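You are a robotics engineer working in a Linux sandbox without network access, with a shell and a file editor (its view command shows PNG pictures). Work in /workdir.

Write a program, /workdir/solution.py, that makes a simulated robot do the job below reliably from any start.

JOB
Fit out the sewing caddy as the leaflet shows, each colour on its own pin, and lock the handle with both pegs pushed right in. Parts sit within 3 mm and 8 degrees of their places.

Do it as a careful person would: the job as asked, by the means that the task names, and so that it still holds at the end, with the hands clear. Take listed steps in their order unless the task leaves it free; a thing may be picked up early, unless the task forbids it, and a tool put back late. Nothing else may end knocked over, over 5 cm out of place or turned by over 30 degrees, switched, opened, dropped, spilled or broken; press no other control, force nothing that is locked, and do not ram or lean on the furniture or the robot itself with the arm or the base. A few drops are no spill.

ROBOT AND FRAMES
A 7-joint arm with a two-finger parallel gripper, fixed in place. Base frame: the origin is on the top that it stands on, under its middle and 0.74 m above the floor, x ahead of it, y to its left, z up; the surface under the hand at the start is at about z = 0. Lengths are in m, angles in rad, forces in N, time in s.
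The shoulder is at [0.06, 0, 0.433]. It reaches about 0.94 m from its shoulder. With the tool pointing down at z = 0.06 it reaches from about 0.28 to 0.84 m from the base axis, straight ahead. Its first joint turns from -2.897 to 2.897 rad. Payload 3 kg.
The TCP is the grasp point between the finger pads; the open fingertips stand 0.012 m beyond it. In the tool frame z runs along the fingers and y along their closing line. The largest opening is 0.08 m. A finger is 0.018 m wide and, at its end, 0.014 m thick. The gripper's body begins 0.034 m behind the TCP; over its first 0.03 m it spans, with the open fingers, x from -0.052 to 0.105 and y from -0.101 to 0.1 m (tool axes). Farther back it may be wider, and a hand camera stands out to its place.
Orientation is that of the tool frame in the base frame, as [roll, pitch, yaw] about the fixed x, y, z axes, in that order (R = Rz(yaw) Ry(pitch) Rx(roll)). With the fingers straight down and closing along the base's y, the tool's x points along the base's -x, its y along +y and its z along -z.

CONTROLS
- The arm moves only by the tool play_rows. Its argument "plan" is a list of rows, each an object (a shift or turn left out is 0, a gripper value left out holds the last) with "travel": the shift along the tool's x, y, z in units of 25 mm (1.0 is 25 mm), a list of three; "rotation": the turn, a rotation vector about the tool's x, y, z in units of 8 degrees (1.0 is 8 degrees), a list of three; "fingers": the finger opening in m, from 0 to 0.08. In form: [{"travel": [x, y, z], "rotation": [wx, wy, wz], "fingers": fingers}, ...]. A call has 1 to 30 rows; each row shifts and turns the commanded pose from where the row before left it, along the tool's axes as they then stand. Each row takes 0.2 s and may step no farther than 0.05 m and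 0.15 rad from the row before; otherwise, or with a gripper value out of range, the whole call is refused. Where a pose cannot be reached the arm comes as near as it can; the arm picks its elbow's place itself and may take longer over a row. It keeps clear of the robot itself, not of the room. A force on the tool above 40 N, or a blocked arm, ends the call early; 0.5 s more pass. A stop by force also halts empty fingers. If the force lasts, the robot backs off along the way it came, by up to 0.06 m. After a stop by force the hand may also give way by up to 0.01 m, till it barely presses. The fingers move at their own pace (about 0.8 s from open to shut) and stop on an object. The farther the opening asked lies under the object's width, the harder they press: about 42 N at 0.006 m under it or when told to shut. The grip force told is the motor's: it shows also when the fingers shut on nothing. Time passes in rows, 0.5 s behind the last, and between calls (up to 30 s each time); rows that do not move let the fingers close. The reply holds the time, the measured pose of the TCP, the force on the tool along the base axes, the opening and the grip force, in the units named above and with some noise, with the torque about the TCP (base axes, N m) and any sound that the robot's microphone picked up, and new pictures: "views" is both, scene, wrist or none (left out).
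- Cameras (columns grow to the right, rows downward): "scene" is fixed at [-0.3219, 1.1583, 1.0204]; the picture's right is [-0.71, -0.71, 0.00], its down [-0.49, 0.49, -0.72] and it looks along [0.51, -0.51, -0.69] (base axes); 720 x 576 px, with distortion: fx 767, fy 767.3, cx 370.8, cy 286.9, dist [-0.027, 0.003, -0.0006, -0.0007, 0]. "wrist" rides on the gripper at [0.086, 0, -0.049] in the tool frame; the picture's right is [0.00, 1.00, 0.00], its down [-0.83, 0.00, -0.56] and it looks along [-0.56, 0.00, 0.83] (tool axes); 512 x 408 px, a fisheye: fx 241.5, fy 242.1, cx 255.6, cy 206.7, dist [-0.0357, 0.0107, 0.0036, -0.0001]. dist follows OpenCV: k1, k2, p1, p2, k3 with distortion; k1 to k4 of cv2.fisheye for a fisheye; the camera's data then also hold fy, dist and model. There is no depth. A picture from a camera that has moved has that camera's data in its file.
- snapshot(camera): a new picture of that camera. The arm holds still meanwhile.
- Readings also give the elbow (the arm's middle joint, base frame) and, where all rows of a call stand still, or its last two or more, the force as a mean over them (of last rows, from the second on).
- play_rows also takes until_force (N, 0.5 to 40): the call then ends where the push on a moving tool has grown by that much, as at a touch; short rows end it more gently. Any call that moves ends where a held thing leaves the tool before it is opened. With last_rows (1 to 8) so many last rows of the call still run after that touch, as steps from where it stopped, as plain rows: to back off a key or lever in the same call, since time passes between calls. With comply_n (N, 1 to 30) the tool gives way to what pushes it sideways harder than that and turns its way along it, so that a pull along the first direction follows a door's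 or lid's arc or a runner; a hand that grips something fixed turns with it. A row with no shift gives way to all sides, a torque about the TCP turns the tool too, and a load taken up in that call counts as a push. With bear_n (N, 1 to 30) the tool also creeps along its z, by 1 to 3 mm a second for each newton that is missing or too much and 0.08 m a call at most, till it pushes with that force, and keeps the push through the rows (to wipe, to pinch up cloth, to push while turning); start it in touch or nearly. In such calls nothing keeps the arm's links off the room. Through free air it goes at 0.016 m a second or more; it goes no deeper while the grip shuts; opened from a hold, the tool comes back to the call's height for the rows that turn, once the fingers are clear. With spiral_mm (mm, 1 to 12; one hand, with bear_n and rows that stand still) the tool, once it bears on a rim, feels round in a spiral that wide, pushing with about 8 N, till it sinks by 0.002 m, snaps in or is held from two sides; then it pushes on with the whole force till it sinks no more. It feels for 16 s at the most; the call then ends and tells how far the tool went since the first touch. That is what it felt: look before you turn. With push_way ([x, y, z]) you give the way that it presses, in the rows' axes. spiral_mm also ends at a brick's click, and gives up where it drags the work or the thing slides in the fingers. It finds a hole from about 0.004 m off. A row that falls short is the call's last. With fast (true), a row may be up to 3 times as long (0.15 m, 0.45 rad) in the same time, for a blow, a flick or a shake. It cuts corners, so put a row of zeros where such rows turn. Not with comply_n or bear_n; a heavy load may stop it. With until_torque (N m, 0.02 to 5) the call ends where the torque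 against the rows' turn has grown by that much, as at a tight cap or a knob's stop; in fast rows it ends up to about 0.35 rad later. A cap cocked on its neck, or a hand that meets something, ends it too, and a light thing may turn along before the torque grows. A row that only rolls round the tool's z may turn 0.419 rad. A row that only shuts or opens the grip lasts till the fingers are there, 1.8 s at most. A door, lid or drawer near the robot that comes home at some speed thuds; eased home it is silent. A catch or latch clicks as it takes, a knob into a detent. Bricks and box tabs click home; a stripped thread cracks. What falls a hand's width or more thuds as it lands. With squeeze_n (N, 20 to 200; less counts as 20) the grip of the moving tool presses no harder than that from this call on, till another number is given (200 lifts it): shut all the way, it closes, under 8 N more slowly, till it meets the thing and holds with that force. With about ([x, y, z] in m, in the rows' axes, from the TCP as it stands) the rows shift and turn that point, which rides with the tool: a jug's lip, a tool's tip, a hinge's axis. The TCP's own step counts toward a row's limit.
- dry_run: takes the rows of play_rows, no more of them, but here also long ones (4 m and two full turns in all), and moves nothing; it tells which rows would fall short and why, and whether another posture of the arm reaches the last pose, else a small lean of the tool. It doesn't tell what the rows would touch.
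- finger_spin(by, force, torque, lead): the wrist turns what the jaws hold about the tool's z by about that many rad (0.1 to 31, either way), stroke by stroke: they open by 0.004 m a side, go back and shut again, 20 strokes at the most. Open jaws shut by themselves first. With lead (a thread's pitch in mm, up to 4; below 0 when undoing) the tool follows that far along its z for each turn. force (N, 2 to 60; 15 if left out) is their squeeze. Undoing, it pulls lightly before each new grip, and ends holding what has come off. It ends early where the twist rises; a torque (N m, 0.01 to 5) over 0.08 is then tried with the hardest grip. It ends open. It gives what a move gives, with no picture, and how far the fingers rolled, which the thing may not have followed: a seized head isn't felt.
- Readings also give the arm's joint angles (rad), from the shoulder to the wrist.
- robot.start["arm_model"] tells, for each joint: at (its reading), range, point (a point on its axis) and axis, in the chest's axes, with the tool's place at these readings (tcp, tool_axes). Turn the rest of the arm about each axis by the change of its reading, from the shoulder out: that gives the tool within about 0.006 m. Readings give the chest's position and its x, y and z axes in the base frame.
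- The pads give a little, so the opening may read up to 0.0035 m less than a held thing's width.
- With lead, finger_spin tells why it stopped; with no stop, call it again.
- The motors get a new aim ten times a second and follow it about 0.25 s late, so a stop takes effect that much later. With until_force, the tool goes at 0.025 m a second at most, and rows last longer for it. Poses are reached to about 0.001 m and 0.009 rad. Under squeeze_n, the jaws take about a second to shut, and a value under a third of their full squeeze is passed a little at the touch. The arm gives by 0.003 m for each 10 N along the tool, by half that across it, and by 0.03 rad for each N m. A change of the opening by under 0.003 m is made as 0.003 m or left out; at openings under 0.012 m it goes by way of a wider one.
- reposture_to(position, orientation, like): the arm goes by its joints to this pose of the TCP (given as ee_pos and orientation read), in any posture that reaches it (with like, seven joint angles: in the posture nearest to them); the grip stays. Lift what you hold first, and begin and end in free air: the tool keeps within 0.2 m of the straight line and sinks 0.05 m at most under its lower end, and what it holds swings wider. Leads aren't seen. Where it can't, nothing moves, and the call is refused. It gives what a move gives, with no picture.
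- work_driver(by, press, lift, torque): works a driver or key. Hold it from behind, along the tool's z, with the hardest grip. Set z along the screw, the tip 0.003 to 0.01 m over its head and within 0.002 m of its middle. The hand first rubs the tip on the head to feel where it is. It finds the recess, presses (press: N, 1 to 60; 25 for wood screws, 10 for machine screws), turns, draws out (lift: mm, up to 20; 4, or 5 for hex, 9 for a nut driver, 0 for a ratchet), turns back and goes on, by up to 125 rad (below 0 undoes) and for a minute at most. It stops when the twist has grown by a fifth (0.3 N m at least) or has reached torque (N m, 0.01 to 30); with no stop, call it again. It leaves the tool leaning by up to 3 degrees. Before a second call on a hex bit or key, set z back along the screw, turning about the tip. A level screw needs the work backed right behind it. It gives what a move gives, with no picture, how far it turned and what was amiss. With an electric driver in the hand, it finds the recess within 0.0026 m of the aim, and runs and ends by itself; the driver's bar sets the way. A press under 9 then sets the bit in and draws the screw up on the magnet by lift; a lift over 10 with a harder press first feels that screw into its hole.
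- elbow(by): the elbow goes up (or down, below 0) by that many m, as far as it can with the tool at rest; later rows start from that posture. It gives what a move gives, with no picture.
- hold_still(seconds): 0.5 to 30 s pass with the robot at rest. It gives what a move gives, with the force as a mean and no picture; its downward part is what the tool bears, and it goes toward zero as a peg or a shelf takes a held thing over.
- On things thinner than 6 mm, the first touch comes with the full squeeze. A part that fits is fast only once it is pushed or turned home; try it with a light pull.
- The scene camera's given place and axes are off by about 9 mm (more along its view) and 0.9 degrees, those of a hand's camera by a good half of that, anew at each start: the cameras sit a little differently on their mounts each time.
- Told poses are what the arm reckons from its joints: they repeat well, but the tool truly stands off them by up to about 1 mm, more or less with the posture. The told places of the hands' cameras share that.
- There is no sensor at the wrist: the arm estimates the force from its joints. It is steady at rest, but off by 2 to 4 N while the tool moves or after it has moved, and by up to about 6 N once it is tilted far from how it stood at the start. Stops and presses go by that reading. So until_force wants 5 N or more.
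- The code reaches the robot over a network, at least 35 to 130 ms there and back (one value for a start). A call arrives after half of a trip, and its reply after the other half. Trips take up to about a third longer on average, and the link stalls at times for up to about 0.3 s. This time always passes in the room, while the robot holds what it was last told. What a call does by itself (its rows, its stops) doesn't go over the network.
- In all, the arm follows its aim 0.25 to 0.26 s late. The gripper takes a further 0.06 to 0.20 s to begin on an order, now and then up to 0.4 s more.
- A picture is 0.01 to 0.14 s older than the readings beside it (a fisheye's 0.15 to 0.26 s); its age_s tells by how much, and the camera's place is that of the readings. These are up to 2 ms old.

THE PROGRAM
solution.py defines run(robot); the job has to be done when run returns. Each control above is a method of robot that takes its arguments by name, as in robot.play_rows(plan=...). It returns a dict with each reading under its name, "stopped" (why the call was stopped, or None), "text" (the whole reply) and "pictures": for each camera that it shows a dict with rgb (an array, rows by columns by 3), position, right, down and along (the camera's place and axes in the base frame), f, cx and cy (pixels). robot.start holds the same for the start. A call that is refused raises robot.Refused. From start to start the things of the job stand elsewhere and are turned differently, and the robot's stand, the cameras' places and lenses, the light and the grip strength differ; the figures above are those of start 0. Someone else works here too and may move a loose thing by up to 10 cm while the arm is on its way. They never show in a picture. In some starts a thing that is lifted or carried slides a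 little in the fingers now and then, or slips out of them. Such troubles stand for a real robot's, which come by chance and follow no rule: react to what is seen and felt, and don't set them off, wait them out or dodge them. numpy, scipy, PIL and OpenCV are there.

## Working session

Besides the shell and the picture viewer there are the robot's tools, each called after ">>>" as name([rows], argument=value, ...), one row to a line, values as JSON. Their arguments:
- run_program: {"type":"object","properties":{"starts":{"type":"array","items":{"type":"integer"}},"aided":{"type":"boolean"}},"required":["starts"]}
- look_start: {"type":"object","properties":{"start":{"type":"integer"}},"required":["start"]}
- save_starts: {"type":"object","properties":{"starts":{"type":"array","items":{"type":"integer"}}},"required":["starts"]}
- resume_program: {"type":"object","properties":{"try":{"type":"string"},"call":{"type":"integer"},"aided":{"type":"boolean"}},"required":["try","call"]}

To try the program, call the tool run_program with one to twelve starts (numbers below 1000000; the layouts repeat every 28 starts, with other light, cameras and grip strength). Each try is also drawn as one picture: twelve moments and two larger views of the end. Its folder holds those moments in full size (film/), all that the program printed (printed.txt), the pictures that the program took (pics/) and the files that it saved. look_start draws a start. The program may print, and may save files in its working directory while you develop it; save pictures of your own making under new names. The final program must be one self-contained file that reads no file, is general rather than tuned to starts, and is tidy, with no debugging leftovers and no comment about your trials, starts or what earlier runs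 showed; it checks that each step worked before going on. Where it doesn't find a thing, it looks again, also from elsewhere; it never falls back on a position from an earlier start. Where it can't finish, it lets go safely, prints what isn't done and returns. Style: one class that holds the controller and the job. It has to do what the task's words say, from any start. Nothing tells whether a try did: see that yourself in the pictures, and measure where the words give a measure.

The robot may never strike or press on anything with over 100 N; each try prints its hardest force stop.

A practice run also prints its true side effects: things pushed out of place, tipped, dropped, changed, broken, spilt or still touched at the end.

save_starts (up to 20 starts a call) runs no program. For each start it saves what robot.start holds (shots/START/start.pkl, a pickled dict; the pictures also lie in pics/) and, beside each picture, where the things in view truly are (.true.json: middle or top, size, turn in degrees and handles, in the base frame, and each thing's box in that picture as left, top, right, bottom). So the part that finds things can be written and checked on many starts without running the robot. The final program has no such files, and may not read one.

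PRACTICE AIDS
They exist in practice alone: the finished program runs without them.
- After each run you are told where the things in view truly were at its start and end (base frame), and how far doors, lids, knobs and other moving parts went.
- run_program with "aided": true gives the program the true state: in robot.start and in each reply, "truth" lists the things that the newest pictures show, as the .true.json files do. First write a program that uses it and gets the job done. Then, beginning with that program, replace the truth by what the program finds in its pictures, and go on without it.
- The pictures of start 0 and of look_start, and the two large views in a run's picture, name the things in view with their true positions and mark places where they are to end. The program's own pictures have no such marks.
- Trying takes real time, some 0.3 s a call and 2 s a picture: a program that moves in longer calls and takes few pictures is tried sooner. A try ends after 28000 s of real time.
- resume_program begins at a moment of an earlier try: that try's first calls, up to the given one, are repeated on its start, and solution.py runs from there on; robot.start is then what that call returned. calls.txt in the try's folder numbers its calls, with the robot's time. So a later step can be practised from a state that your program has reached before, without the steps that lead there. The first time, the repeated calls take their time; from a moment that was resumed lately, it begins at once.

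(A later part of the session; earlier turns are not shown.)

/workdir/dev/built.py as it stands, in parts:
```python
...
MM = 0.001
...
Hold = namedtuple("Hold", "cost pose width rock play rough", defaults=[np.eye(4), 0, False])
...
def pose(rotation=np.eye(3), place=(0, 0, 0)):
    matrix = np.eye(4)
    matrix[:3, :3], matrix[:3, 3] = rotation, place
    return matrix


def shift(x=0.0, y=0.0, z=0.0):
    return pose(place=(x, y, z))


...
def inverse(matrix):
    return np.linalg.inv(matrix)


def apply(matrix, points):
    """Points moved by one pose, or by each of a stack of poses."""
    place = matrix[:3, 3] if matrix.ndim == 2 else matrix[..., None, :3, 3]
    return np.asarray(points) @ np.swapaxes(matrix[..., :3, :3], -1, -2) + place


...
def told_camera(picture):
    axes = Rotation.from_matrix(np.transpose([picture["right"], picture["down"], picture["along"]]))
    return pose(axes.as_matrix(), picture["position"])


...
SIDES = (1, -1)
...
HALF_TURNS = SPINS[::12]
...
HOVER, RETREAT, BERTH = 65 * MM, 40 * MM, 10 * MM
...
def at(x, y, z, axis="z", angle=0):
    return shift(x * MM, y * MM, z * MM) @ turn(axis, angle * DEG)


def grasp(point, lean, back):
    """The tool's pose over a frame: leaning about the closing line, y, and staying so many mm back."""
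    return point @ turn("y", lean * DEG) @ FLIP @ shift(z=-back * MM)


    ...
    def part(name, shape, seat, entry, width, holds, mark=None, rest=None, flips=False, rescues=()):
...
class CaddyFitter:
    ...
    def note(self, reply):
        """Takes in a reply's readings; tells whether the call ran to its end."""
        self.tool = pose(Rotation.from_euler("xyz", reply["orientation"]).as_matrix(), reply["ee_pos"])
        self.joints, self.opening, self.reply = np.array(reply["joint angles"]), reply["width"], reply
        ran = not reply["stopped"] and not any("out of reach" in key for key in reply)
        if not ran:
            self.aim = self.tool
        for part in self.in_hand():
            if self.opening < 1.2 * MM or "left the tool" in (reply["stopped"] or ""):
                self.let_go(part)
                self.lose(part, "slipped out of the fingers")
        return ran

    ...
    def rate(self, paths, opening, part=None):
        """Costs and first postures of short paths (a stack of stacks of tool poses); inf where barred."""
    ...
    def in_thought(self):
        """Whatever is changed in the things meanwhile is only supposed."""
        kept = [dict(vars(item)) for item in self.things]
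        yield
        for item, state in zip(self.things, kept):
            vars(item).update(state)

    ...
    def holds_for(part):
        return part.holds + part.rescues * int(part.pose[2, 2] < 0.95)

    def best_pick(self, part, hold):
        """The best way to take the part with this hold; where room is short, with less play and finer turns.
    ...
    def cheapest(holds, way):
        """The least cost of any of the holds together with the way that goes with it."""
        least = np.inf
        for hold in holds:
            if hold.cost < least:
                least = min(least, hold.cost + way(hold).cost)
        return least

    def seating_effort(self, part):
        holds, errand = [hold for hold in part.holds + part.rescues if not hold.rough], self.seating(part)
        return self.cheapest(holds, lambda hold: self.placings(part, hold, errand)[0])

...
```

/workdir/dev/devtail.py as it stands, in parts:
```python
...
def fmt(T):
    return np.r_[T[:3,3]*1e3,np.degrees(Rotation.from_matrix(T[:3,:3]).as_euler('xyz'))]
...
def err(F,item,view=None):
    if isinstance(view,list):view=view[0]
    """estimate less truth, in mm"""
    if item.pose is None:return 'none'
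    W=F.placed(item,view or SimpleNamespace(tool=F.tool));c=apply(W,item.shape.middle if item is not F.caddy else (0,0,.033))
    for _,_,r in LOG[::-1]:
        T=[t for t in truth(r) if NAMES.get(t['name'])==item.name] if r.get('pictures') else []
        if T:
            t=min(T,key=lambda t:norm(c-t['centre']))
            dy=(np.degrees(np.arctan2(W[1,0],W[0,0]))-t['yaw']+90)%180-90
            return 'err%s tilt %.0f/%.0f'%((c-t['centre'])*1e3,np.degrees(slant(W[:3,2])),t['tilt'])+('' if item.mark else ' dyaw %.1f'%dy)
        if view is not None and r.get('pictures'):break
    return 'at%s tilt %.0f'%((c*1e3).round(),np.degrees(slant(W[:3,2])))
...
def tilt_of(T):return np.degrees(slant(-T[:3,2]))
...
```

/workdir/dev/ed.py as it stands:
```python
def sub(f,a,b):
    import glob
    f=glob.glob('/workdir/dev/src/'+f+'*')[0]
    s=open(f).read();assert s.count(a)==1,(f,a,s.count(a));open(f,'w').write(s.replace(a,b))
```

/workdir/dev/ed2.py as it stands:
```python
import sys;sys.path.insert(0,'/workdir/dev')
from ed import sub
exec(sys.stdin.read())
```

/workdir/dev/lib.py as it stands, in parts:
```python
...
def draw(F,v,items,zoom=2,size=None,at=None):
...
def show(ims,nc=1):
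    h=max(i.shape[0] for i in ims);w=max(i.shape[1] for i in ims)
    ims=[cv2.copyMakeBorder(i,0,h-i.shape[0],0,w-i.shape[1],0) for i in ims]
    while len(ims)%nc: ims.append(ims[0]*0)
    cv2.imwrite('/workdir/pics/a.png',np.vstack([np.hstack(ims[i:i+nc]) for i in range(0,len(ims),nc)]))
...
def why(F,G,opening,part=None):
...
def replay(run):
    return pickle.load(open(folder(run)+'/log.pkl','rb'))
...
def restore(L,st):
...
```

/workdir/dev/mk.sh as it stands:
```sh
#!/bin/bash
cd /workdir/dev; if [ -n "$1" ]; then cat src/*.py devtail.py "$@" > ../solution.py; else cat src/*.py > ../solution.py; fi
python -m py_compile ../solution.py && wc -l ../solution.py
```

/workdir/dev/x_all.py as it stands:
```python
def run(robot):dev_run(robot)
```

```bash
cd /workdir/dev; grep -c REFUSED /workdir/runs/047_*/trace.txt; sed -n 260,276p /workdir/runs/047_start301/trace.txt | cut -c1-160; sed -n 335,375p /workdir/runs/047_start304/trace.txt | cut -c1-160 | uniq -c; cat > t126.py <<'E'
from lib import *
L,S=replay(sys.argv[1]);last=None
for n,(nm,kw,r) in enumerate(L):
    if 'refused' in r:
        if last is not None:print(n-1,'at',np.array(last['joint angles']),last['ee_pos'])
        print('   ',n,'like',np.array(kw['like']),np.array(kw['position']));last=None
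    else:last=r
E
for r in 047_301 047_304; do OMP_NUM_THREADS=1 python t126.py $r; done
```

```text
/workdir/runs/047_start301/trace.txt:4
/workdir/runs/047_start304/trace.txt:24
/workdir/runs/047_start307/trace.txt:0
/workdir/runs/047_start331/trace.txt:1
/workdir/runs/047_start342/trace.txt:0
/workdir/runs/047_start358/trace.txt:1
/workdir/runs/047_start371/trace.txt:0
/workdir/runs/047_start376/trace.txt:1
      peg 0.55 err[-463.4   34.1    7.7] tilt 92/9
  plan peg cpu 5 cost 10.4 hold [ 10.   0.  40. 180.  90.   0.] pick cost 6.8 tilt 5 errand 0.0
  plan peg cpu 6 cost 10.4 hold [ 10.   0.  40. 180.  90.   0.] pick cost 6.8 tilt 5 errand 0.0
  take peg #414 t977 s172
    track peg  0.49 err[-464.1   34.     7.6] tilt 92/9 s173
    width 16.5 force 25.3
  insert peg #423 t1020 s174
      #424 play_rows  ['out of reach, approached as far as the arm can'] F [-1.3, 1.4, -0.5]
      REFUSED reposture_to it found no way there; nothing moved
      REFUSED reposture_to it found no way there; nothing moved
      REFUSED reposture_to it found no way there; nothing moved
      REFUSED reposture_to it found no way there; nothing moved
    track caddy  0.53 err[-0.9 -0.5 -0.1] tilt 0/0 dyaw 0.1 s175
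    track peg held 0.46 err[-425.5  -32.2   63.9] tilt 90/9 s176
    track peg held 0.43 err[-417.5  -30.7   27.8] tilt 91/9 s177
    release #440 t1050 off [ 0.8 10.7  0.1] F [-9.8, -0.6, 0.2]
    track caddy  0.48 err[-0.4 -0.3 -0.1] tilt 0/0 dyaw 0.0 s178
      1     track peg  0.48 err[ 0.1  0.7 -0.5] tilt 105/17 s217
      1     width 16.0 force 42.8
      1   insert peg #593 t1498 s218
      1     track caddy  0.46 err[-0.1  0.7 -0.5] tilt 2/2 dyaw 0.1 s219
      1     track peg held 0.34 err[0.6 0.7 0.5] tilt 94/22 s220
      1     track peg held 0.29 err[1.6 1.3 0.3] tilt 93/22 s221
      1       #602 play_rows stopped in row 13: the force on the tool changed by as much as was ask  F [0.8, 1.3, -0.3]
      1       #604 play_rows stopped in row 5: the force on the tool changed by as much as was aske  F [-0.2, -0.4, 3.5]
      1     release #606 t1533 off [0.3 9.2 0.5] F [-10.2, -0.3, 3.3]
     12       REFUSED reposture_to it found no way there; nothing moved
      1     track caddy  0.46 err[-0.4  0.2 -0.4] tilt 2/2 dyaw 0.3 s222
      1     seat peg 0.39 [ 0.9 15.1  0.9] err[0.1 0.7 0.1] tilt 93/22 s223
      1   -> False cpu 25
      1 == peg #629 t1557 s224
      1   press peg #629 t1557 s225
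     12       REFUSED reposture_to it found no way there; nothing moved
      1     track caddy  0.50 err[-0.2  0.  -0.5] tilt 2/2 dyaw 0.4 s226
      1     seat peg 0.52 [ 0.5 -0.7  0.8] err[ 0.8  0.8 -0.2] tilt 93/23 s227
      1   -> True cpu 8
424 at [-0.19  0.13 -0.56  2.51 -2.86 -0.57 -1.01] [0.2971, -0.1686, 0.2452]
    425 like [-1.32 -0.3   0.38  2.53  0.4   1.36  1.98] [ 0.31 -0.24  0.36]
    426 like [-0.75 -0.08 -0.09  2.52 -1.23  0.39  0.49] [ 0.4  -0.38  0.35]
    427 like [-0.47  0.02 -0.33  2.51 -2.05 -0.09 -0.26] [ 0.44 -0.26  0.29]
429 at [-0.24  0.03 -0.56  2.51 -2.05 -0.1  -0.25] [0.4395, -0.2569, 0.2873]
    430 like [-0.75 -0.08 -0.09  2.52 -1.23  0.39  0.49] [ 0.4  -0.38  0.35]
610 at [ 1.48  0.69  0.05  1.79  0.02  1.19 -1.5 ] [0.0785, 0.5391, 0.1499]
    611 like [ 2.28  0.56 -0.59  2.54  0.11 -0.16 -0.15] [0.06 0.5  0.15]
612 at [ 1.89  0.62 -0.28  2.16  0.09  0.51 -0.84] [0.0636, 0.5258, 0.1052]
    613 like [ 2.28  0.56 -0.59  2.54  0.11 -0.16 -0.15] [0.06 0.5  0.15]
614 at [ 2.07  0.59 -0.42  2.35  0.06  0.17 -0.46] [0.0649, 0.5172, 0.1182]
    615 like [ 2.28  0.56 -0.59  2.54  0.11 -0.16 -0.15] [0.06 0.5  0.15]
    616 like [ 2.18  0.57 -0.51  2.44  0.09  0.   -0.31] [0.06 0.51 0.13]
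    617 like [ 2.46  0.7  -0.67  2.52  0.2  -0.21 -0.31] [0.05 0.5  0.13]
    618 like [ 2.27  0.64 -0.55  2.44  0.13 -0.02 -0.39] [0.05 0.5  0.12]
    619 like [ 2.17  0.61 -0.48  2.4   0.1   0.07 -0.43] [0.06 0.51 0.11]
620 at [ 2.12  0.6  -0.45  2.38  0.06  0.12 -0.43] [0.061, 0.5132, 0.1157]
    621 like [ 2.17  0.61 -0.48  2.4   0.1   0.07 -0.43] [0.06 0.51 0.11]
    622 like [ 2.53  0.72 -0.5   2.61  0.77 -0.37 -0.91] [0.04 0.44 0.12]
    623 like [ 2.32  0.66 -0.47  2.49  0.41 -0.13 -0.67] [0.03 0.48 0.1 ]
    624 like [ 2.22  0.63 -0.46  2.43  0.24 -0.   -0.55] [0.04 0.5  0.11]
    625 like [ 2.17  0.61 -0.46  2.4   0.15  0.06 -0.49] [0.05 0.51 0.11]
639 at [ 1.64  0.52 -0.    2.01 -0.12  1.17 -1.33] [0.0458, 0.4852, 0.1797]
    640 like [ 2.69  0.51 -0.81  2.72  0.47 -0.2  -0.57] [0.05 0.45 0.18]
641 at [ 2.1   0.5  -0.35  2.37  0.12  0.47 -0.91] [0.0114, 0.4616, 0.1191]
    642 like [ 2.69  0.51 -0.81  2.72  0.47 -0.2  -0.57] [0.05 0.45 0.18]
    643 like [ 2.39  0.5  -0.58  2.54  0.29  0.14 -0.74] [0.03 0.45 0.13]
    644 like [ 2.24  0.5  -0.47  2.46  0.2   0.3  -0.82] [0.02 0.46 0.12]
    645 like [ 2.57  0.79 -0.65  2.52  0.48 -0.27 -0.69] [0.04 0.49 0.12]
    646 like [ 2.33  0.65 -0.5   2.45  0.3   0.1  -0.8 ] [0.02 0.47 0.09]
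    647 like [ 2.22  0.57 -0.43  2.41  0.21  0.29 -0.85] [0.01 0.46 0.1 ]
648 at [ 2.12  0.53 -0.36  2.39  0.12  0.37 -0.85] [0.0109, 0.4629, 0.1084]
    649 like [ 2.22  0.57 -0.43  2.41  0.21  0.29 -0.85] [0.01 0.46 0.1 ]
    650 like [ 2.57  0.8  -0.46  2.62  0.81 -0.49 -1.09] [0.03 0.43 0.11]
    651 like [ 2.34  0.67 -0.41  2.51  0.46 -0.06 -0.97] [-0.    0.45  0.08]
    652 like [ 2.23  0.6  -0.39  2.45  0.29  0.16 -0.91] [-0.    0.45  0.09]
    653 like [ 2.17  0.57 -0.37  2.42  0.2   0.27 -0.88] [0.   0.46 0.1 ]
```

```bash
cd /workdir/dev; python ed2.py <<'E'
sub('50_','''        holds = [] if part.pose is None else self.holds_for(part)
        return self.seating_effort(part) + (self.cheapest(holds, lambda hold: self.best_pick(part, hold)) if holds else 0)
''','''        if part.pose is None:
            return self.seating_effort(part)
        return self.seating_effort(part) + self.cheapest(self.holds_for(part), lambda hold: self.best_pick(part, hold))
''')
E
awk 'length>120' src/*.py; ./mk.sh x_all.py
```

```text
1891 ../solution.py
```

>>> run_program(starts=[376,348,315,343,398,328,345,350], aided=true)

```text
start 376: the program ran to its end; ended at 1597 s after 631 calls; force stops 0; side effects: none; picture: runs/048_start376/film.png
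truly, at the start (base frame, m): sewing caddy middle [0.25, 0.555, 0.042], turned -166.0 degrees; long divider middle [0.433, 0.5, 0.027], turned -90.0 degrees; cross divider middle [0.373, 0.775, 0.027], turned 0.0 degrees; cross divider middle [0.373, 0.715, 0.027], turned 0.0 degrees; red cotton reel middle [0.341, 0.219, 0.035], turned 88.0 degrees; orange cotton reel middle [0.21, 0.314, 0.035], turned -81.0 degrees; yellow cotton reel middle [0.418, 0.242, 0.035], turned 18.0 degrees; green cotton reel middle [0.366, 0.337, 0.035], turned -121.0 degrees; blue cotton reel middle [0.288, 0.225, 0.035], turned -90.0 degrees; purple cotton reel middle [0.297, 0.298, 0.035], turned 70.0 degrees; wound bobbin middle [0.293, 0.16, 0.015], turned -90.0 degrees; pincushion middle [0.213, 0.185, 0.038], turned -90.0 degrees; needle case middle [0.401, 0.195, 0.046], turned -6.0 degrees; steel thimble middle [0.336, 0.099, 0.012], turned -170.0 degrees; carrying handle middle [0.328, 0.838, 0.072], turned 0.0 degrees; locking peg middle [0.214, 0.721, 0.026], turned 90.0 degrees
truly, at the end (base frame, m): sewing caddy middle [0.212, 0.547, 0.038], turned -167.0 degrees; long divider middle [0.211, 0.547, 0.043], turned 13.0 degrees; cross divider middle [0.252, 0.557, 0.045], turned 103.0 degrees; cross divider middle [0.17, 0.538, 0.041], turned 103.0 degrees; red cotton reel middle [0.32, 0.529, 0.055], turned -19.0 degrees; orange cotton reel middle [0.284, 0.52, 0.053], turned -128.0 degrees; yellow cotton reel middle [0.24, 0.51, 0.052], turned -15.0 degrees; green cotton reel middle [0.202, 0.501, 0.05], turned 12.0 degrees; blue cotton reel middle [0.159, 0.49, 0.048], turned -122.0 degrees; purple cotton reel middle [0.122, 0.482, 0.047], turned -21.0 degrees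; wound bobbin middle [0.12, 0.569, 0.058], turned 28.0 degrees; pincushion middle [0.282, 0.607, 0.057], turned -167.0 degrees; needle case middle [0.219, 0.591, 0.063], turned 96.0 degrees; steel thimble middle [0.18, 0.582, 0.062], turned 176.0 degrees; carrying handle middle [0.21, 0.546, 0.084], turned -167.0 degrees; locking peg middle [0.355, 0.581, 0.047], turned 13.0 degrees
The caddy is fitted out and its handle locked.

start 348: the program ran to its end; ended at 1923 s after 752 calls; force stops 0; side effects: none; picture: runs/048_start348/film.png
truly, at the start (base frame, m): sewing caddy middle [0.25, 0.555, 0.042], turned -166.0 degrees; long divider middle [0.433, 0.5, 0.027], turned -90.0 degrees; cross divider middle [0.373, 0.775, 0.027], turned 0.0 degrees; cross divider middle [0.373, 0.715, 0.027], turned 0.0 degrees; red cotton reel middle [0.341, 0.219, 0.035], turned 88.0 degrees; orange cotton reel middle [0.21, 0.314, 0.035], turned -81.0 degrees; yellow cotton reel middle [0.418, 0.242, 0.035], turned 18.0 degrees; green cotton reel middle [0.366, 0.337, 0.035], turned -121.0 degrees; blue cotton reel middle [0.288, 0.225, 0.035], turned -90.0 degrees; purple cotton reel middle [0.297, 0.298, 0.035], turned 70.0 degrees; wound bobbin middle [0.293, 0.16, 0.015], turned -90.0 degrees; pincushion middle [0.213, 0.185, 0.038], turned -90.0 degrees; needle case middle [0.401, 0.195, 0.046], turned -6.0 degrees; steel thimble middle [0.336, 0.099, 0.012], turned -170.0 degrees; carrying handle middle [0.328, 0.838, 0.072], turned 0.0 degrees; locking peg middle [0.214, 0.721, 0.026], turned 90.0 degrees
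truly, at the end (base frame, m): sewing caddy middle [0.207, 0.546, 0.038], turned -167.0 degrees; long divider middle [0.207, 0.546, 0.043], turned 13.0 degrees; cross divider middle [0.248, 0.556, 0.045], turned 103.0 degrees; cross divider middle [0.166, 0.536, 0.041], turned 103.0 degrees; red cotton reel middle [0.316, 0.527, 0.055], turned -5.0 degrees; orange cotton reel middle [0.28, 0.519, 0.053], turned -128.0 degrees; yellow cotton reel middle [0.236, 0.509, 0.052], turned -60.0 degrees; green cotton reel middle [0.198, 0.5, 0.05], turned -168.0 degrees; blue cotton reel middle [0.155, 0.49, 0.048], turned -121.0 degrees; purple cotton reel middle [0.117, 0.481, 0.047], turned -21.0 degrees; wound bobbin middle [0.117, 0.568, 0.058], turned -167.0 degrees; pincushion middle [0.278, 0.607, 0.057], turned -167.0 degrees; needle case middle [0.214, 0.592, 0.063], turned 155.0 degrees; steel thimble middle [0.176, 0.582, 0.062], turned 172.0 degrees; carrying handle middle [0.205, 0.546, 0.084], turned -167.0 degrees; locking peg middle [0.351, 0.58, 0.047], turned 12.0 degrees
Trying again: the thimble slipped out of the fingers.
Trying again: the bobbin cannot be got at.
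The caddy is fitted out and its handle locked.

start 315: the program ran to its end; ended at 1935 s after 746 calls; force stops 0; side effects: none; picture: runs/048_start315/film.png
truly, at the start (base frame, m): sewing caddy middle [0.278, 0.35, 0.042], turned -90.0 degrees; long divider middle [0.433, 0.35, 0.027], turned -90.0 degrees; cross divider middle [0.373, 0.625, 0.027], turned 0.0 degrees; cross divider middle [0.373, 0.565, 0.027], turned 0.0 degrees; red cotton reel middle [0.394, 0.074, 0.035], turned -1.0 degrees; orange cotton reel middle [0.261, 0.157, 0.035], turned 83.0 degrees; yellow cotton reel middle [0.438, 0.075, 0.035], turned -90.0 degrees; green cotton reel middle [0.363, 0.14, 0.035], turned -90.0 degrees; blue cotton reel middle [0.288, 0.075, 0.035], turned -90.0 degrees; purple cotton reel middle [0.438, 0.14, 0.035], turned -90.0 degrees; wound bobbin middle [0.348, 0.068, 0.015], turned 115.0 degrees; pincushion middle [0.307, -0.024, 0.034], turned -50.0 degrees; needle case middle [0.428, 0.01, 0.046], turned -90.0 degrees; steel thimble middle [0.395, -0.033, 0.01], turned -9.0 degrees; carrying handle middle [0.328, 0.688, 0.072], turned 0.0 degrees; locking peg middle [0.12, 0.579, 0.009], turned 121.0 degrees
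truly, at the end (base frame, m): sewing caddy middle [0.298, 0.385, 0.042], turned -90.0 degrees; long divider middle [0.298, 0.385, 0.047], turned -90.0 degrees; cross divider middle [0.298, 0.427, 0.047], turned 0.0 degrees; cross divider middle [0.298, 0.343, 0.047], turned 0.0 degrees; red cotton reel middle [0.34, 0.488, 0.055], turned 101.0 degrees; orange cotton reel middle [0.34, 0.449, 0.055], turned 128.0 degrees; yellow cotton reel middle [0.341, 0.404, 0.055], turned -45.0 degrees; green cotton reel middle [0.341, 0.367, 0.055], turned -31.0 degrees; blue cotton reel middle [0.341, 0.321, 0.055], turned -15.0 degrees; purple cotton reel middle [0.342, 0.283, 0.055], turned -58.0 degrees; wound bobbin middle [0.257, 0.302, 0.066], turned 161.0 degrees; pincushion middle [0.256, 0.467, 0.058], turned -19.0 degrees; needle case middle [0.256, 0.402, 0.066], turned -120.0 degrees; steel thimble middle [0.257, 0.364, 0.067], turned -162.0 degrees; carrying handle middle [0.298, 0.384, 0.088], turned -90.0 degrees; locking peg middle [0.297, 0.532, 0.045], turned 91.0 degrees
Trying again: there is no way to grasp the peg.
The caddy is fitted out and its handle locked.

start 343: the program ran to its end; ended at 750 s after 188 calls; force stops 0; side effects: none; picture: runs/048_start343/film.png
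truly, at the start (base frame, m): sewing caddy middle [0.278, 0.35, 0.042], turned -90.0 degrees; long divider middle [0.433, 0.35, 0.027], turned -90.0 degrees; cross divider middle [0.373, 0.625, 0.027], turned 0.0 degrees; cross divider middle [0.373, 0.565, 0.027], turned 0.0 degrees; red cotton reel middle [0.394, 0.074, 0.035], turned -1.0 degrees; orange cotton reel middle [0.261, 0.157, 0.035], turned 83.0 degrees; yellow cotton reel middle [0.438, 0.075, 0.035], turned -90.0 degrees; green cotton reel middle [0.363, 0.14, 0.035], turned -90.0 degrees; blue cotton reel middle [0.288, 0.075, 0.035], turned -90.0 degrees; purple cotton reel middle [0.438, 0.14, 0.035], turned -90.0 degrees; wound bobbin middle [0.348, 0.068, 0.015], turned 115.0 degrees; pincushion middle [0.307, -0.024, 0.034], turned -50.0 degrees; needle case middle [0.428, 0.01, 0.046], turned -90.0 degrees; steel thimble middle [0.395, -0.033, 0.01], turned -9.0 degrees; carrying handle middle [0.328, 0.688, 0.072], turned 0.0 degrees; locking peg middle [0.12, 0.579, 0.009], turned 121.0 degrees
truly, at the end (base frame, m): sewing caddy middle [0.278, 0.35, 0.042], turned -90.0 degrees; long divider middle [0.41, 0.349, 0.019], turned -90.0 degrees; cross divider middle [0.373, 0.625, 0.027], turned 0.0 degrees; cross divider middle [0.373, 0.565, 0.027], turned 0.0 degrees; red cotton reel middle [0.394, 0.074, 0.035], turned -1.0 degrees; orange cotton reel middle [0.261, 0.157, 0.035], turned 83.0 degrees; yellow cotton reel middle [0.438, 0.075, 0.035], turned -90.0 degrees; green cotton reel middle [0.363, 0.14, 0.035], turned -90.0 degrees; blue cotton reel middle [0.288, 0.075, 0.035], turned -90.0 degrees; purple cotton reel middle [0.438, 0.14, 0.035], turned -90.0 degrees;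 wound bobbin middle [0.348, 0.068, 0.015], turned 115.0 degrees; pincushion middle [0.307, -0.024, 0.034], turned -50.0 degrees; needle case middle [0.428, 0.01, 0.046], turned -90.0 degrees; steel thimble middle [0.395, -0.033, 0.01], turned -9.0 degrees; carrying handle middle [0.328, 0.688, 0.072], turned 0.0 degrees; locking peg middle [0.12, 0.579, 0.009], turned 121.0 degrees
Trying again: the long divider slipped out of the fingers.
Trying again: there is no way to grasp the long divider.
Trying again: there is no way to grasp the long divider.
Trying again: there is no way to grasp the long divider.
Trying again: there is no way to grasp the long divider.
Trying again: there is no way to grasp the long divider.
Trying again: there is no way to grasp the long divider.
Trying again: there is no way to grasp the long divider.
Trying again: there is no way to grasp the long divider.
Trying again: there is no way to grasp the long divider.
Trying again: there is no way to grasp the long divider.
Trying again: there is no way to grasp the long divider.
Giving up: no attempt is left.
Not fitted: long divider, cross divider, cross divider, red reel, orange reel, yellow reel, green reel, blue reel, purple reel, pincushion, thimble, needle case, bobbin, handle, peg, peg.

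start 398: the program ran to its end; ended at 1574 s after 637 calls; force stops 0; side effects: none; picture: runs/048_start398/film.png
truly, at the start (base frame, m): sewing caddy middle [0.534, -0.201, 0.038], turned 87.0 degrees; long divider middle [0.5, -0.383, 0.027], turned 180.0 degrees; cross divider middle [0.775, -0.323, 0.027], turned -90.0 degrees; cross divider middle [0.715, -0.323, 0.027], turned -90.0 degrees; red cotton reel middle [0.225, -0.313, 0.035], turned 180.0 degrees; orange cotton reel middle [0.275, -0.313, 0.035], turned 135.0 degrees; yellow cotton reel middle [0.211, -0.383, 0.035], turned 154.0 degrees; green cotton reel middle [0.354, -0.017, 0.026], turned 34.0 degrees; blue cotton reel middle [0.225, -0.238, 0.035], turned 180.0 degrees; purple cotton reel middle [0.279, -0.206, 0.035], turned -175.0 degrees; wound bobbin middle [0.179, -0.281, 0.015], turned 125.0 degrees; pincushion middle [0.185, -0.163, 0.038], turned 180.0 degrees; needle case middle [0.1, -0.286, 0.011], turned 95.0 degrees; steel thimble middle [0.179, -0.326, 0.021], turned 83.0 degrees; carrying handle middle [0.838, -0.278, 0.072], turned -90.0 degrees; locking peg middle [0.721, -0.164, 0.026], turned 0.0 degrees
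truly, at the end (base frame, m): sewing caddy middle [0.534, -0.199, 0.038], turned 87.0 degrees; long divider middle [0.534, -0.199, 0.043], turned 87.0 degrees; cross divider middle [0.532, -0.241, 0.045], turned -3.0 degrees; cross divider middle [0.537, -0.157, 0.041], turned -3.0 degrees; red cotton reel middle [0.485, -0.298, 0.055], turned -93.0 degrees; orange cotton reel middle [0.488, -0.26, 0.053], turned 17.0 degrees; yellow cotton reel middle [0.49, -0.215, 0.052], turned 30.0 degrees; green cotton reel middle [0.492, -0.177, 0.05], turned -59.0 degrees; blue cotton reel middle [0.495, -0.133, 0.048], turned 146.0 degrees; purple cotton reel middle [0.497, -0.095, 0.047], turned 111.0 degrees; wound bobbin middle [0.581, -0.118, 0.058], turned 47.0 degrees; pincushion middle [0.571, -0.283, 0.057], turned -78.0 degrees; needle case middle [0.575, -0.218, 0.063], turned 123.0 degrees; steel thimble middle [0.577, -0.179, 0.062], turned -146.0 degrees; carrying handle middle [0.534, -0.198, 0.084], turned -93.0 degrees; locking peg middle [0.525, -0.347, 0.047], turned -94.0 degrees
Trying again: the orange reel slipped out of the fingers.
Trying again: the purple reel slipped out of the fingers.
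Trying again: the purple reel is not where it had been.
The caddy is fitted out and its handle locked.

start 328: the program ran to its end; ended at 1508 s after 627 calls; force stops 0; side effects: none; picture: runs/048_start328/film.png
truly, at the start (base frame, m): sewing caddy middle [0.5, -0.228, 0.042], turned 180.0 degrees; long divider middle [0.5, -0.383, 0.027], turned 180.0 degrees; cross divider middle [0.775, -0.323, 0.027], turned -90.0 degrees; cross divider middle [0.715, -0.323, 0.027], turned -90.0 degrees; red cotton reel middle [0.157, -0.324, 0.035], turned -24.0 degrees; orange cotton reel middle [0.39, -0.007, 0.026], turned -22.0 degrees; yellow cotton reel middle [0.225, -0.388, 0.035], turned 180.0 degrees; green cotton reel middle [0.355, -0.074, 0.026], turned -161.0 degrees; blue cotton reel middle [0.185, -0.221, 0.035], turned 75.0 degrees; purple cotton reel middle [0.264, -0.225, 0.035], turned 135.0 degrees; wound bobbin middle [0.148, -0.271, 0.015], turned 66.0 degrees; pincushion middle [0.185, -0.163, 0.038], turned 180.0 degrees; needle case middle [0.16, -0.378, 0.046], turned 180.0 degrees; steel thimble middle [0.071, -0.224, 0.01], turned 74.0 degrees; carrying handle middle [0.838, -0.278, 0.072], turned -90.0 degrees; locking peg middle [0.775, -0.064, 0.009], turned 179.0 degrees
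truly, at the end (base frame, m): sewing caddy middle [0.502, -0.228, 0.042], turned 180.0 degrees; long divider middle [0.502, -0.229, 0.047], turned 180.0 degrees; cross divider middle [0.544, -0.229, 0.047], turned 90.0 degrees; cross divider middle [0.46, -0.228, 0.047], turned -90.0 degrees; red cotton reel middle [0.604, -0.271, 0.055], turned -129.0 degrees; orange cotton reel middle [0.566, -0.272, 0.055], turned -21.0 degrees; yellow cotton reel middle [0.521, -0.272, 0.055], turned -180.0 degrees; green cotton reel middle [0.483, -0.271, 0.055], turned -146.0 degrees; blue cotton reel middle [0.438, -0.271, 0.055], turned 135.0 degrees; purple cotton reel middle [0.401, -0.271, 0.055], turned 179.0 degrees; wound bobbin middle [0.42, -0.186, 0.065], turned 156.0 degrees; pincushion middle [0.584, -0.187, 0.058], turned -75.0 degrees; needle case middle [0.52, -0.186, 0.066], turned 150.0 degrees; steel thimble middle [0.481, -0.187, 0.067], turned -5.0 degrees; carrying handle middle [0.501, -0.228, 0.088], turned 180.0 degrees; locking peg middle [0.649, -0.228, 0.045], turned 0.0 degrees
The caddy is fitted out and its handle locked.

start 345: the program ran to its end; ended at 1278 s after 524 calls; force stops 0; side effects: none; picture: runs/048_start345/film.png
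truly, at the start (base frame, m): sewing caddy middle [0.278, 0.5, 0.042], turned -90.0 degrees; long divider middle [0.433, 0.5, 0.027], turned -90.0 degrees; cross divider middle [0.373, 0.775, 0.027], turned 0.0 degrees; cross divider middle [0.373, 0.715, 0.027], turned 0.0 degrees; red cotton reel middle [0.29, 0.147, 0.035], turned -164.0 degrees; orange cotton reel middle [0.051, 0.383, 0.026], turned 115.0 degrees; yellow cotton reel middle [0.438, 0.225, 0.035], turned -90.0 degrees; green cotton reel middle [0.273, 0.29, 0.035], turned 159.0 degrees; blue cotton reel middle [0.315, 0.219, 0.035], turned -23.0 degrees; purple cotton reel middle [0.45, 0.335, 0.035], turned -6.0 degrees; wound bobbin middle [0.263, 0.201, 0.015], turned 149.0 degrees; pincushion middle [0.213, 0.185, 0.038], turned -90.0 degrees; needle case middle [0.394, 0.165, 0.046], turned -7.0 degrees; steel thimble middle [0.342, 0.172, 0.021], turned 19.0 degrees; carrying handle middle [0.328, 0.838, 0.072], turned 0.0 degrees; locking peg middle [0.214, 0.721, 0.026], turned 90.0 degrees
truly, at the end (base frame, m): sewing caddy middle [0.278, 0.496, 0.042], turned -90.0 degrees; long divider middle [0.277, 0.497, 0.047], turned -90.0 degrees; cross divider middle [0.278, 0.538, 0.047], turned 0.0 degrees; cross divider middle [0.278, 0.454, 0.047], turned -180.0 degrees; red cotton reel middle [0.32, 0.598, 0.055], turned 61.0 degrees; orange cotton reel middle [0.32, 0.56, 0.055], turned 25.0 degrees; yellow cotton reel middle [0.32, 0.516, 0.055], turned -90.0 degrees; green cotton reel middle [0.32, 0.478, 0.055], turned -54.0 degrees; blue cotton reel middle [0.321, 0.433, 0.055], turned -127.0 degrees; purple cotton reel middle [0.321, 0.395, 0.055], turned 55.0 degrees;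 wound bobbin middle [0.236, 0.414, 0.066], turned 119.0 degrees; pincushion middle [0.236, 0.578, 0.058], turned -90.0 degrees; needle case middle [0.235, 0.514, 0.066], turned 174.0 degrees; steel thimble middle [0.236, 0.476, 0.067], turned -38.0 degrees; carrying handle middle [0.277, 0.496, 0.088], turned -90.0 degrees; locking peg middle [0.277, 0.644, 0.045], turned 91.0 degrees
The caddy is fitted out and its handle locked.

start 350: the program ran to its end; ended at 1586 s after 649 calls; force stops 0; side effects: none; picture: runs/048_start350/film.png
truly, at the start (base frame, m): sewing caddy middle [0.497, -0.19, 0.042], turned -148.0 degrees; long divider middle [0.499, -0.377, 0.027], turned 180.0 degrees; cross divider middle [0.774, -0.317, 0.027], turned -90.0 degrees; cross divider middle [0.714, -0.317, 0.027], turned -90.0 degrees; red cotton reel middle [0.252, -0.325, 0.035], turned 44.0 degrees; orange cotton reel middle [0.273, -0.391, 0.035], turned 167.0 degrees; yellow cotton reel middle [0.224, -0.382, 0.035], turned 180.0 degrees; green cotton reel middle [0.282, -0.071, 0.014], turned 180.0 degrees; blue cotton reel middle [0.228, -0.269, 0.035], turned -54.0 degrees; purple cotton reel middle [0.327, -0.381, 0.035], turned -55.0 degrees; wound bobbin middle [0.22, -0.221, 0.015], turned -15.0 degrees; pincushion middle [0.185, -0.157, 0.038], turned 180.0 degrees; needle case middle [0.175, -0.343, 0.046], turned 11.0 degrees; steel thimble middle [0.159, -0.302, 0.021], turned 180.0 degrees; carrying handle middle [0.837, -0.272, 0.072], turned -90.0 degrees; locking peg middle [0.721, -0.157, 0.026], turned 0.0 degrees
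truly, at the end (base frame, m): sewing caddy middle [0.496, -0.19, 0.042], turned -148.0 degrees; long divider middle [0.496, -0.19, 0.047], turned -148.0 degrees; cross divider middle [0.532, -0.168, 0.047], turned 122.0 degrees; cross divider middle [0.46, -0.212, 0.047], turned -58.0 degrees; red cotton reel middle [0.605, -0.173, 0.055], turned -118.0 degrees; orange cotton reel middle [0.573, -0.193, 0.055], turned -116.0 degrees; yellow cotton reel middle [0.535, -0.216, 0.055], turned -133.0 degrees; green cotton reel middle [0.502, -0.237, 0.055], turned 118.0 degrees; blue cotton reel middle [0.465, -0.26, 0.055], turned 52.0 degrees; purple cotton reel middle [0.432, -0.28, 0.055], turned 51.0 degrees; wound bobbin middle [0.404, -0.198, 0.065], turned 82.0 degrees; pincushion middle [0.545, -0.111, 0.058], turned -58.0 degrees; needle case middle [0.489, -0.145, 0.066], turned -137.0 degrees; steel thimble middle [0.457, -0.166, 0.067], turned 92.0 degrees; carrying handle middle [0.495, -0.19, 0.088], turned 32.0 degrees; locking peg middle [0.621, -0.112, 0.045], turned 32.0 degrees
Trying again: the green reel is not where it had been.
Trying again: the thimble is not where it had been.
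The caddy is fitted out and its handle locked.
```

```bash
cd /workdir/dev; awk '/== room/{f=1} f' /workdir/runs/048_start343/trace.txt | cut -c1-170 | head -40; cat > t127.py <<'E'
from lib import *
L,S=replay('048_343');k=[k for k,s in enumerate(S) if s['tag']=='find'][1]
F,V,(p,)=restore(L,S[k]);print(k,fmt(inverse(F.mat.pose)@p.pose),apply(inverse(F.mat.pose)@p.pose,[(0,0,0),(0,0,.036)])*1e3)
show([draw(F,v,[p],2,(640,420)) for v in V],2)
E
OMP_NUM_THREADS=1 python t127.py
```

```text
== room #32 t59 s2
  -> cpu 6
== long divider #32 t59 s3
  plan long divider cpu 1 cost 2.7 hold [  0.   0.  35. 180.   0.   0.] pick cost 2.7 tilt 7 errand 0.0
  take long divider #32 t59 s4
    track long divider  0.58 err[-0.   0.4 -0.1] tilt 1/0 dyaw 0.0 s5
    width 5.6 force 22.5
  insert long divider #40 t106 s6
      #41 play_rows stopped in row 3: the held thing left the tool; the commanded pose is   F [2.5, -0.4, -0.2]
    LOSE long divider slipped out of the fingers #41 t109 s7
  recover #41 t109
== long divider #43 t113 s8
  search long divider #43 t113 s9
    found s10 cpu 25
      long divider 0.62 err[-0.7  0.2 -0.7] tilt 111/114 dyaw -0.0
  plan long divider cpu 1 None
  make_way long divider #57 t138 s11
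  plan long divider cpu 1 None
  plan long divider cpu 1 None
  plan long divider cpu 1 None
  plan long divider cpu 1 None
    shove_cost [45.  0.  0.] inf cpu 0
    shove_cost [ 0. 45.  0.] inf cpu 0
    shove_cost [-45.   0.   0.] inf cpu 3
    shove_cost [ -0. -45.   0.] inf cpu 3
    FAIL there is no way to grasp the long divider
  recover #57 t138
== long divider #57 t138 s12
  search long divider #57 t138 s13
    found s14 cpu 2
      long divider 0.69 err[-0.7  0.2 -0.1] tilt 111/114 dyaw -0.0
  plan long divider cpu 1 None
  make_way long divider #70 t198 s15
  plan long divider cpu 1 None
  plan long divider cpu 1 None
  plan long divider cpu 1 None
  plan long divider cpu 1 None
    shove_cost [45.  0.  0.] inf cpu 0
    shove_cost [ 0. 45.  0.] inf cpu 0
    shove_cost [-45.   0.   0.] inf cpu 3
10 [  0.91   7.9   24.36 110.51  -0.12  -0.02] [[  0.91   7.9   24.36]
 [  0.92 -25.82  11.75]]
```

View /workdir/pics/a.png

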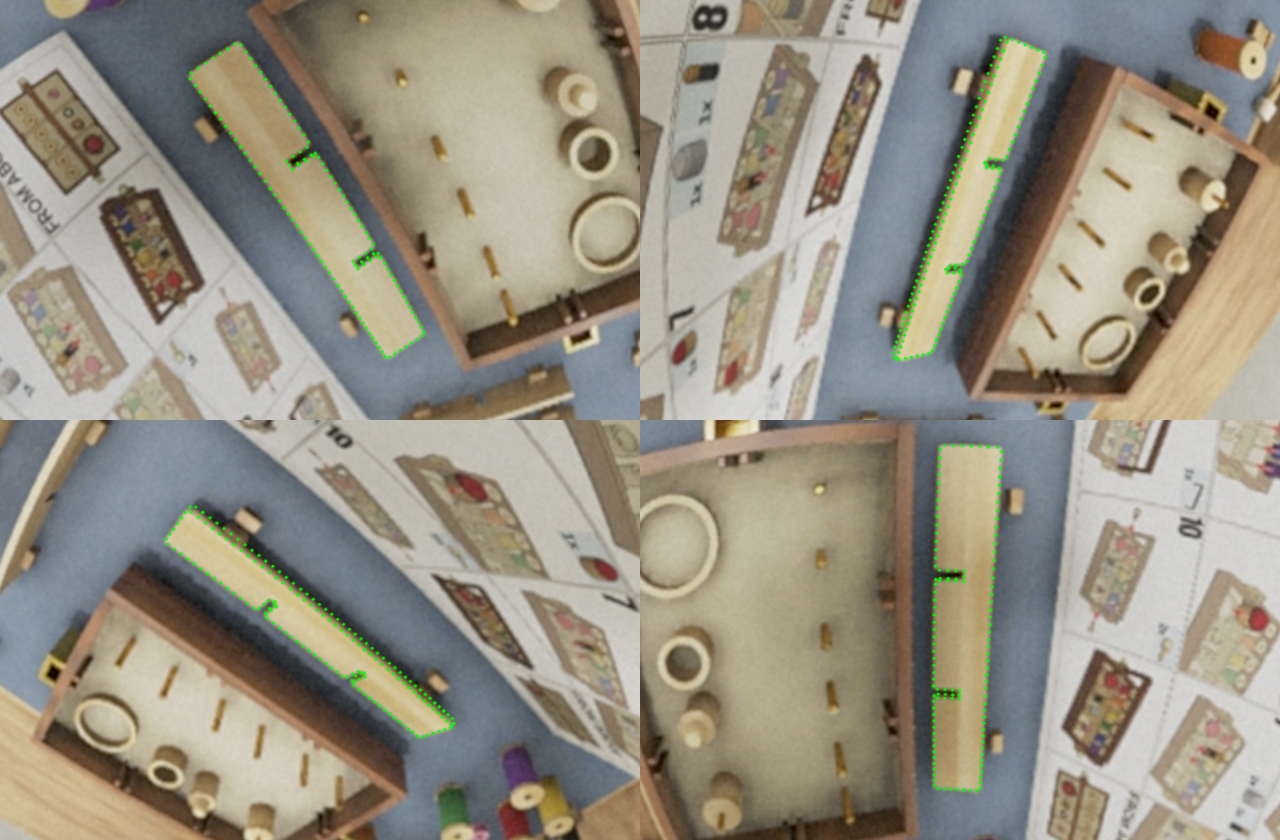

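```bash
cd /workdir/dev; cat > t128.py <<'E'
from lib import *
L,S=replay('048_343');F,V,(p,)=restore(L,S[10]);C=F.caddy.pose
def cands():
    for x,s,back,skew,lean in product((100,112,119,-100,-112,-119),SIDES,(6,10,12),range(-24,25,6),(0,15,30,45,-15,-30,-45)):
        yield (x,s,back,skew,lean),Hold(0,grasp(at(x,0,18,'x',90*s+skew),lean,back-0.3*abs(skew)),36*MM)
for d in ((0,0),(-45,0),(45,0),(0,-45),(-30,-30)):
    F.caddy.pose=C@shift(d[0]*MM,d[1]*MM);K,H=zip(*cands());G=np.array([p.pose@h.pose for h in H]+[p.pose@HALF_TURNS[1]@h.pose for h in H]);K=K+tuple(k+('h',) for k in K)
    paths=np.stack([G@shift(z=-HOVER),G@shift(z=-HOVER/2),G@shift(z=-HOVER/5),shift(z=.04)@G,G],1)
    for play in (7,3.5):
        c,_=F.rate(paths,(36+play)*MM,p);o=np.argsort(c)[:4];print(d,play,np.isfinite(c).sum(),[(K[k],round(float(c[k]),1)) for k in o if np.isfinite(c[k])])
F.caddy.pose=C
for k in [(119,-1,10,0,0),(119,-1,10,0,30),(119,-1,10,12,30),(119,-1,10,-12,30),(119,-1,10,0,45),(119,1,10,0,45),(119,1,10,0,0),(119,1,10,0,-45)]:
    g=p.pose@H[K.index(k)].pose;print(k,'tilt %.0f'%tilt_of(g),why(F,g,.04,p))
E
OMP_NUM_THREADS=1 timeout 570 python t128.py | cut -c1-260;  awk '/== bobbin/{f=1} /== inspect/{f=0} f' /workdir/runs/048_start348/trace.txt | cut -c1-170 | head -24
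```

```text
(0, 0) 7 0 []
(0, 0) 3.5 0 []
(-45, 0) 7 4 [((119, -1, 12, -18, 0), 2.4), ((-119, 1, 12, 18, 0, 'h'), 3.1), ((112, -1, 12, -18, 0), 4.1), ((-112, 1, 12, 18, 0, 'h'), 4.8)]
(-45, 0) 3.5 8 [((119, -1, 12, -18, 0), 2.3), ((-119, 1, 12, 18, 0, 'h'), 3.0), ((119, -1, 12, -12, 0), 3.3), ((-119, 1, 12, 12, 0, 'h'), 3.7)]
(45, 0) 7 2 [((-119, -1, 12, -18, 0), 2.9), ((119, 1, 12, 18, 0, 'h'), 3.0)]
(45, 0) 3.5 2 [((-119, -1, 12, -18, 0), 2.8), ((119, 1, 12, 18, 0, 'h'), 2.9)]
(0, -45) 7 0 []
(0, -45) 3.5 0 []
(-30, -30) 7 0 []
(-30, -30) 3.5 0 []
(119, -1, 10, 0, 0) tilt 21 m0.08 q4 2.58 palm/caddy -4@[ 10  94 -34]; palm/green reel 7@[ 87  13 -48]; tips/mat -2@[-9 27 12]; tips/caddy -4@[-10  39 -16]
(119, -1, 10, 0, 30) tilt 36 m-1.00 q4 2.61 palm/mat 1@[108  13 -48]; palm/caddy -4@[-20  31 -34]; palm/red reel 4@[108   4 -80]; palm/green reel 5@[ 50  10 -80]; palm/purple reel 7@[ 76 -13 -48]; tips/mat -2@[-5 34 12]; tips/table 1@[ 9 34 12]; tips/caddy -4@
(119, -1, 10, 12, 30) tilt 43 m-1.00 q4 2.65 palm/mat -2@[ 10  84 -45]; palm/table -11@[ 20  94 -34]; palm/caddy -4@[-10  42 -34]; palm/red reel 5@[108   4 -80]; palm/orange reel 0@[  10  101 -108]; palm/green reel -3@[ 50  10 -80]; tips/mat -2@[-9 27  8]; tip
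(119, -1, 10, -12, 30) tilt 31 m0.04 q4 2.56 palm/mat 1@[108  13 -48]; palm/leaflet 6@[ 20 -94 -34]; palm/caddy -4@[-10  52 -34]; palm/red reel 5@[108  13 -80]; palm/purple reel 3@[ 76 -13 -48]; tips/mat -2@[ 5 31 12]; tips/caddy -4@[-10  42 -16]
(119, -1, 10, 0, 45) tilt 48 m-1.00 q4 2.57 palm/mat -1@[ 20 101 -45]; palm/table -19@[108  13 -48]; palm/caddy 2@[-20  31 -34]; palm/red reel 4@[ 90  10 -96]; palm/yellow reel 5@[108 -13 -80]; palm/green reel -3@[ 20  37 -87]; palm/purple reel -2@[ 76 -13 -48
(119, 1, 10, 0, 45) tilt 131 m0.05 q4 1.40 palm/mat -2@[ 10  31 -34]; palm/table -25@[  10   80 -108]; palm/leaflet -22@[ 20 101 -55]; palm/red reel 2@[108 -13 -80]; palm/purple reel 3@[ 60  10 -72]; tips/mat -2@[ -2  46 -30]; tips/table -25@[-10 -46 -20]
(119, 1, 10, 0, 0) tilt 159 m-1.00 q4 0.58 palm/mat -1@[ 20  84 -34]; palm/table -25@[-20  80 -66]; palm/leaflet -12@[ 20  94 -34]; tips/mat -2@[ 10  27 -13]; tips/table -25@[ 10 -42 -20]
(119, 1, 10, 0, -45) tilt 132 m-1.00 q4 0.53 palm/mat -2@[ 10  90 -45]; palm/table -25@[-20 -37 -55]; palm/rests 7@[-10  31 -34]; palm/leaflet -22@[-20 101 -55]; palm/long divider -1@[-52   8 -43]; tips/mat -2@[  2  46 -30]; tips/table -25@[ 10 -46 -20]; tips/
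== bobbin #522 t1328 s169
  plan bobbin cpu 3 cost 2.6 hold [  0.   0.  16. 180.   0.   0.] pick cost 2.0 tilt 0 errand 0.0
  take bobbin #522 t1328 s170
    track bobbin  0.60 err[ 0.1 -0.5 -0.1] tilt 180/0 s171
      #529 play_rows stopped in row 10: the arm was blocked (forearm on something outside);  F [-1.1, 0.5, 0.2]
    LOSE bobbin cannot be got at #529 t1349 s172
  recover #529 t1349
== bobbin #531 t1353 s173
  search bobbin #531 t1353 s174
    found s175 cpu 3
      bobbin 0.53 err[-0.1 -0.2 -0.3] tilt 0/0
  plan bobbin cpu 3 cost 2.9 hold [  0.   0.  16. 180.   0.   0.] pick cost 2.2 tilt 0 errand 0.0
  take bobbin #545 t1387 s176
    track bobbin  0.49 err[-0.1 -0.6 -0.4] tilt 0/0 s177
    width 19.9 force 38.9
  insert bobbin #553 t1414 s178
    track caddy  0.53 err[ 0.4 -0.9 -0.5] tilt 2/2 dyaw 0.4 s179
    track bobbin held 0.30 err[-0.1 -1.1  0.9] tilt 2/2 s180
    track caddy  0.51 err[ 0.3 -1.2 -0.3] tilt 2/2 dyaw 0.4 s181
    track bobbin held 0.39 err[-0.6 -1.   0.2] tilt 2/2 s182
    release #563 t1438 off [ 0.7 -0.1  0.1] F [-1.1, -0.9, 7.4]
    track caddy  0.54 err[ 0.6 -0.8 -0.4] tilt 2/2 dyaw 0.5 s183
    seat bobbin 0.53 [0.2 0.2 0.9] err[-0.7 -0.3 -0.3] tilt 2/2 s184
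  -> True cpu 15
```

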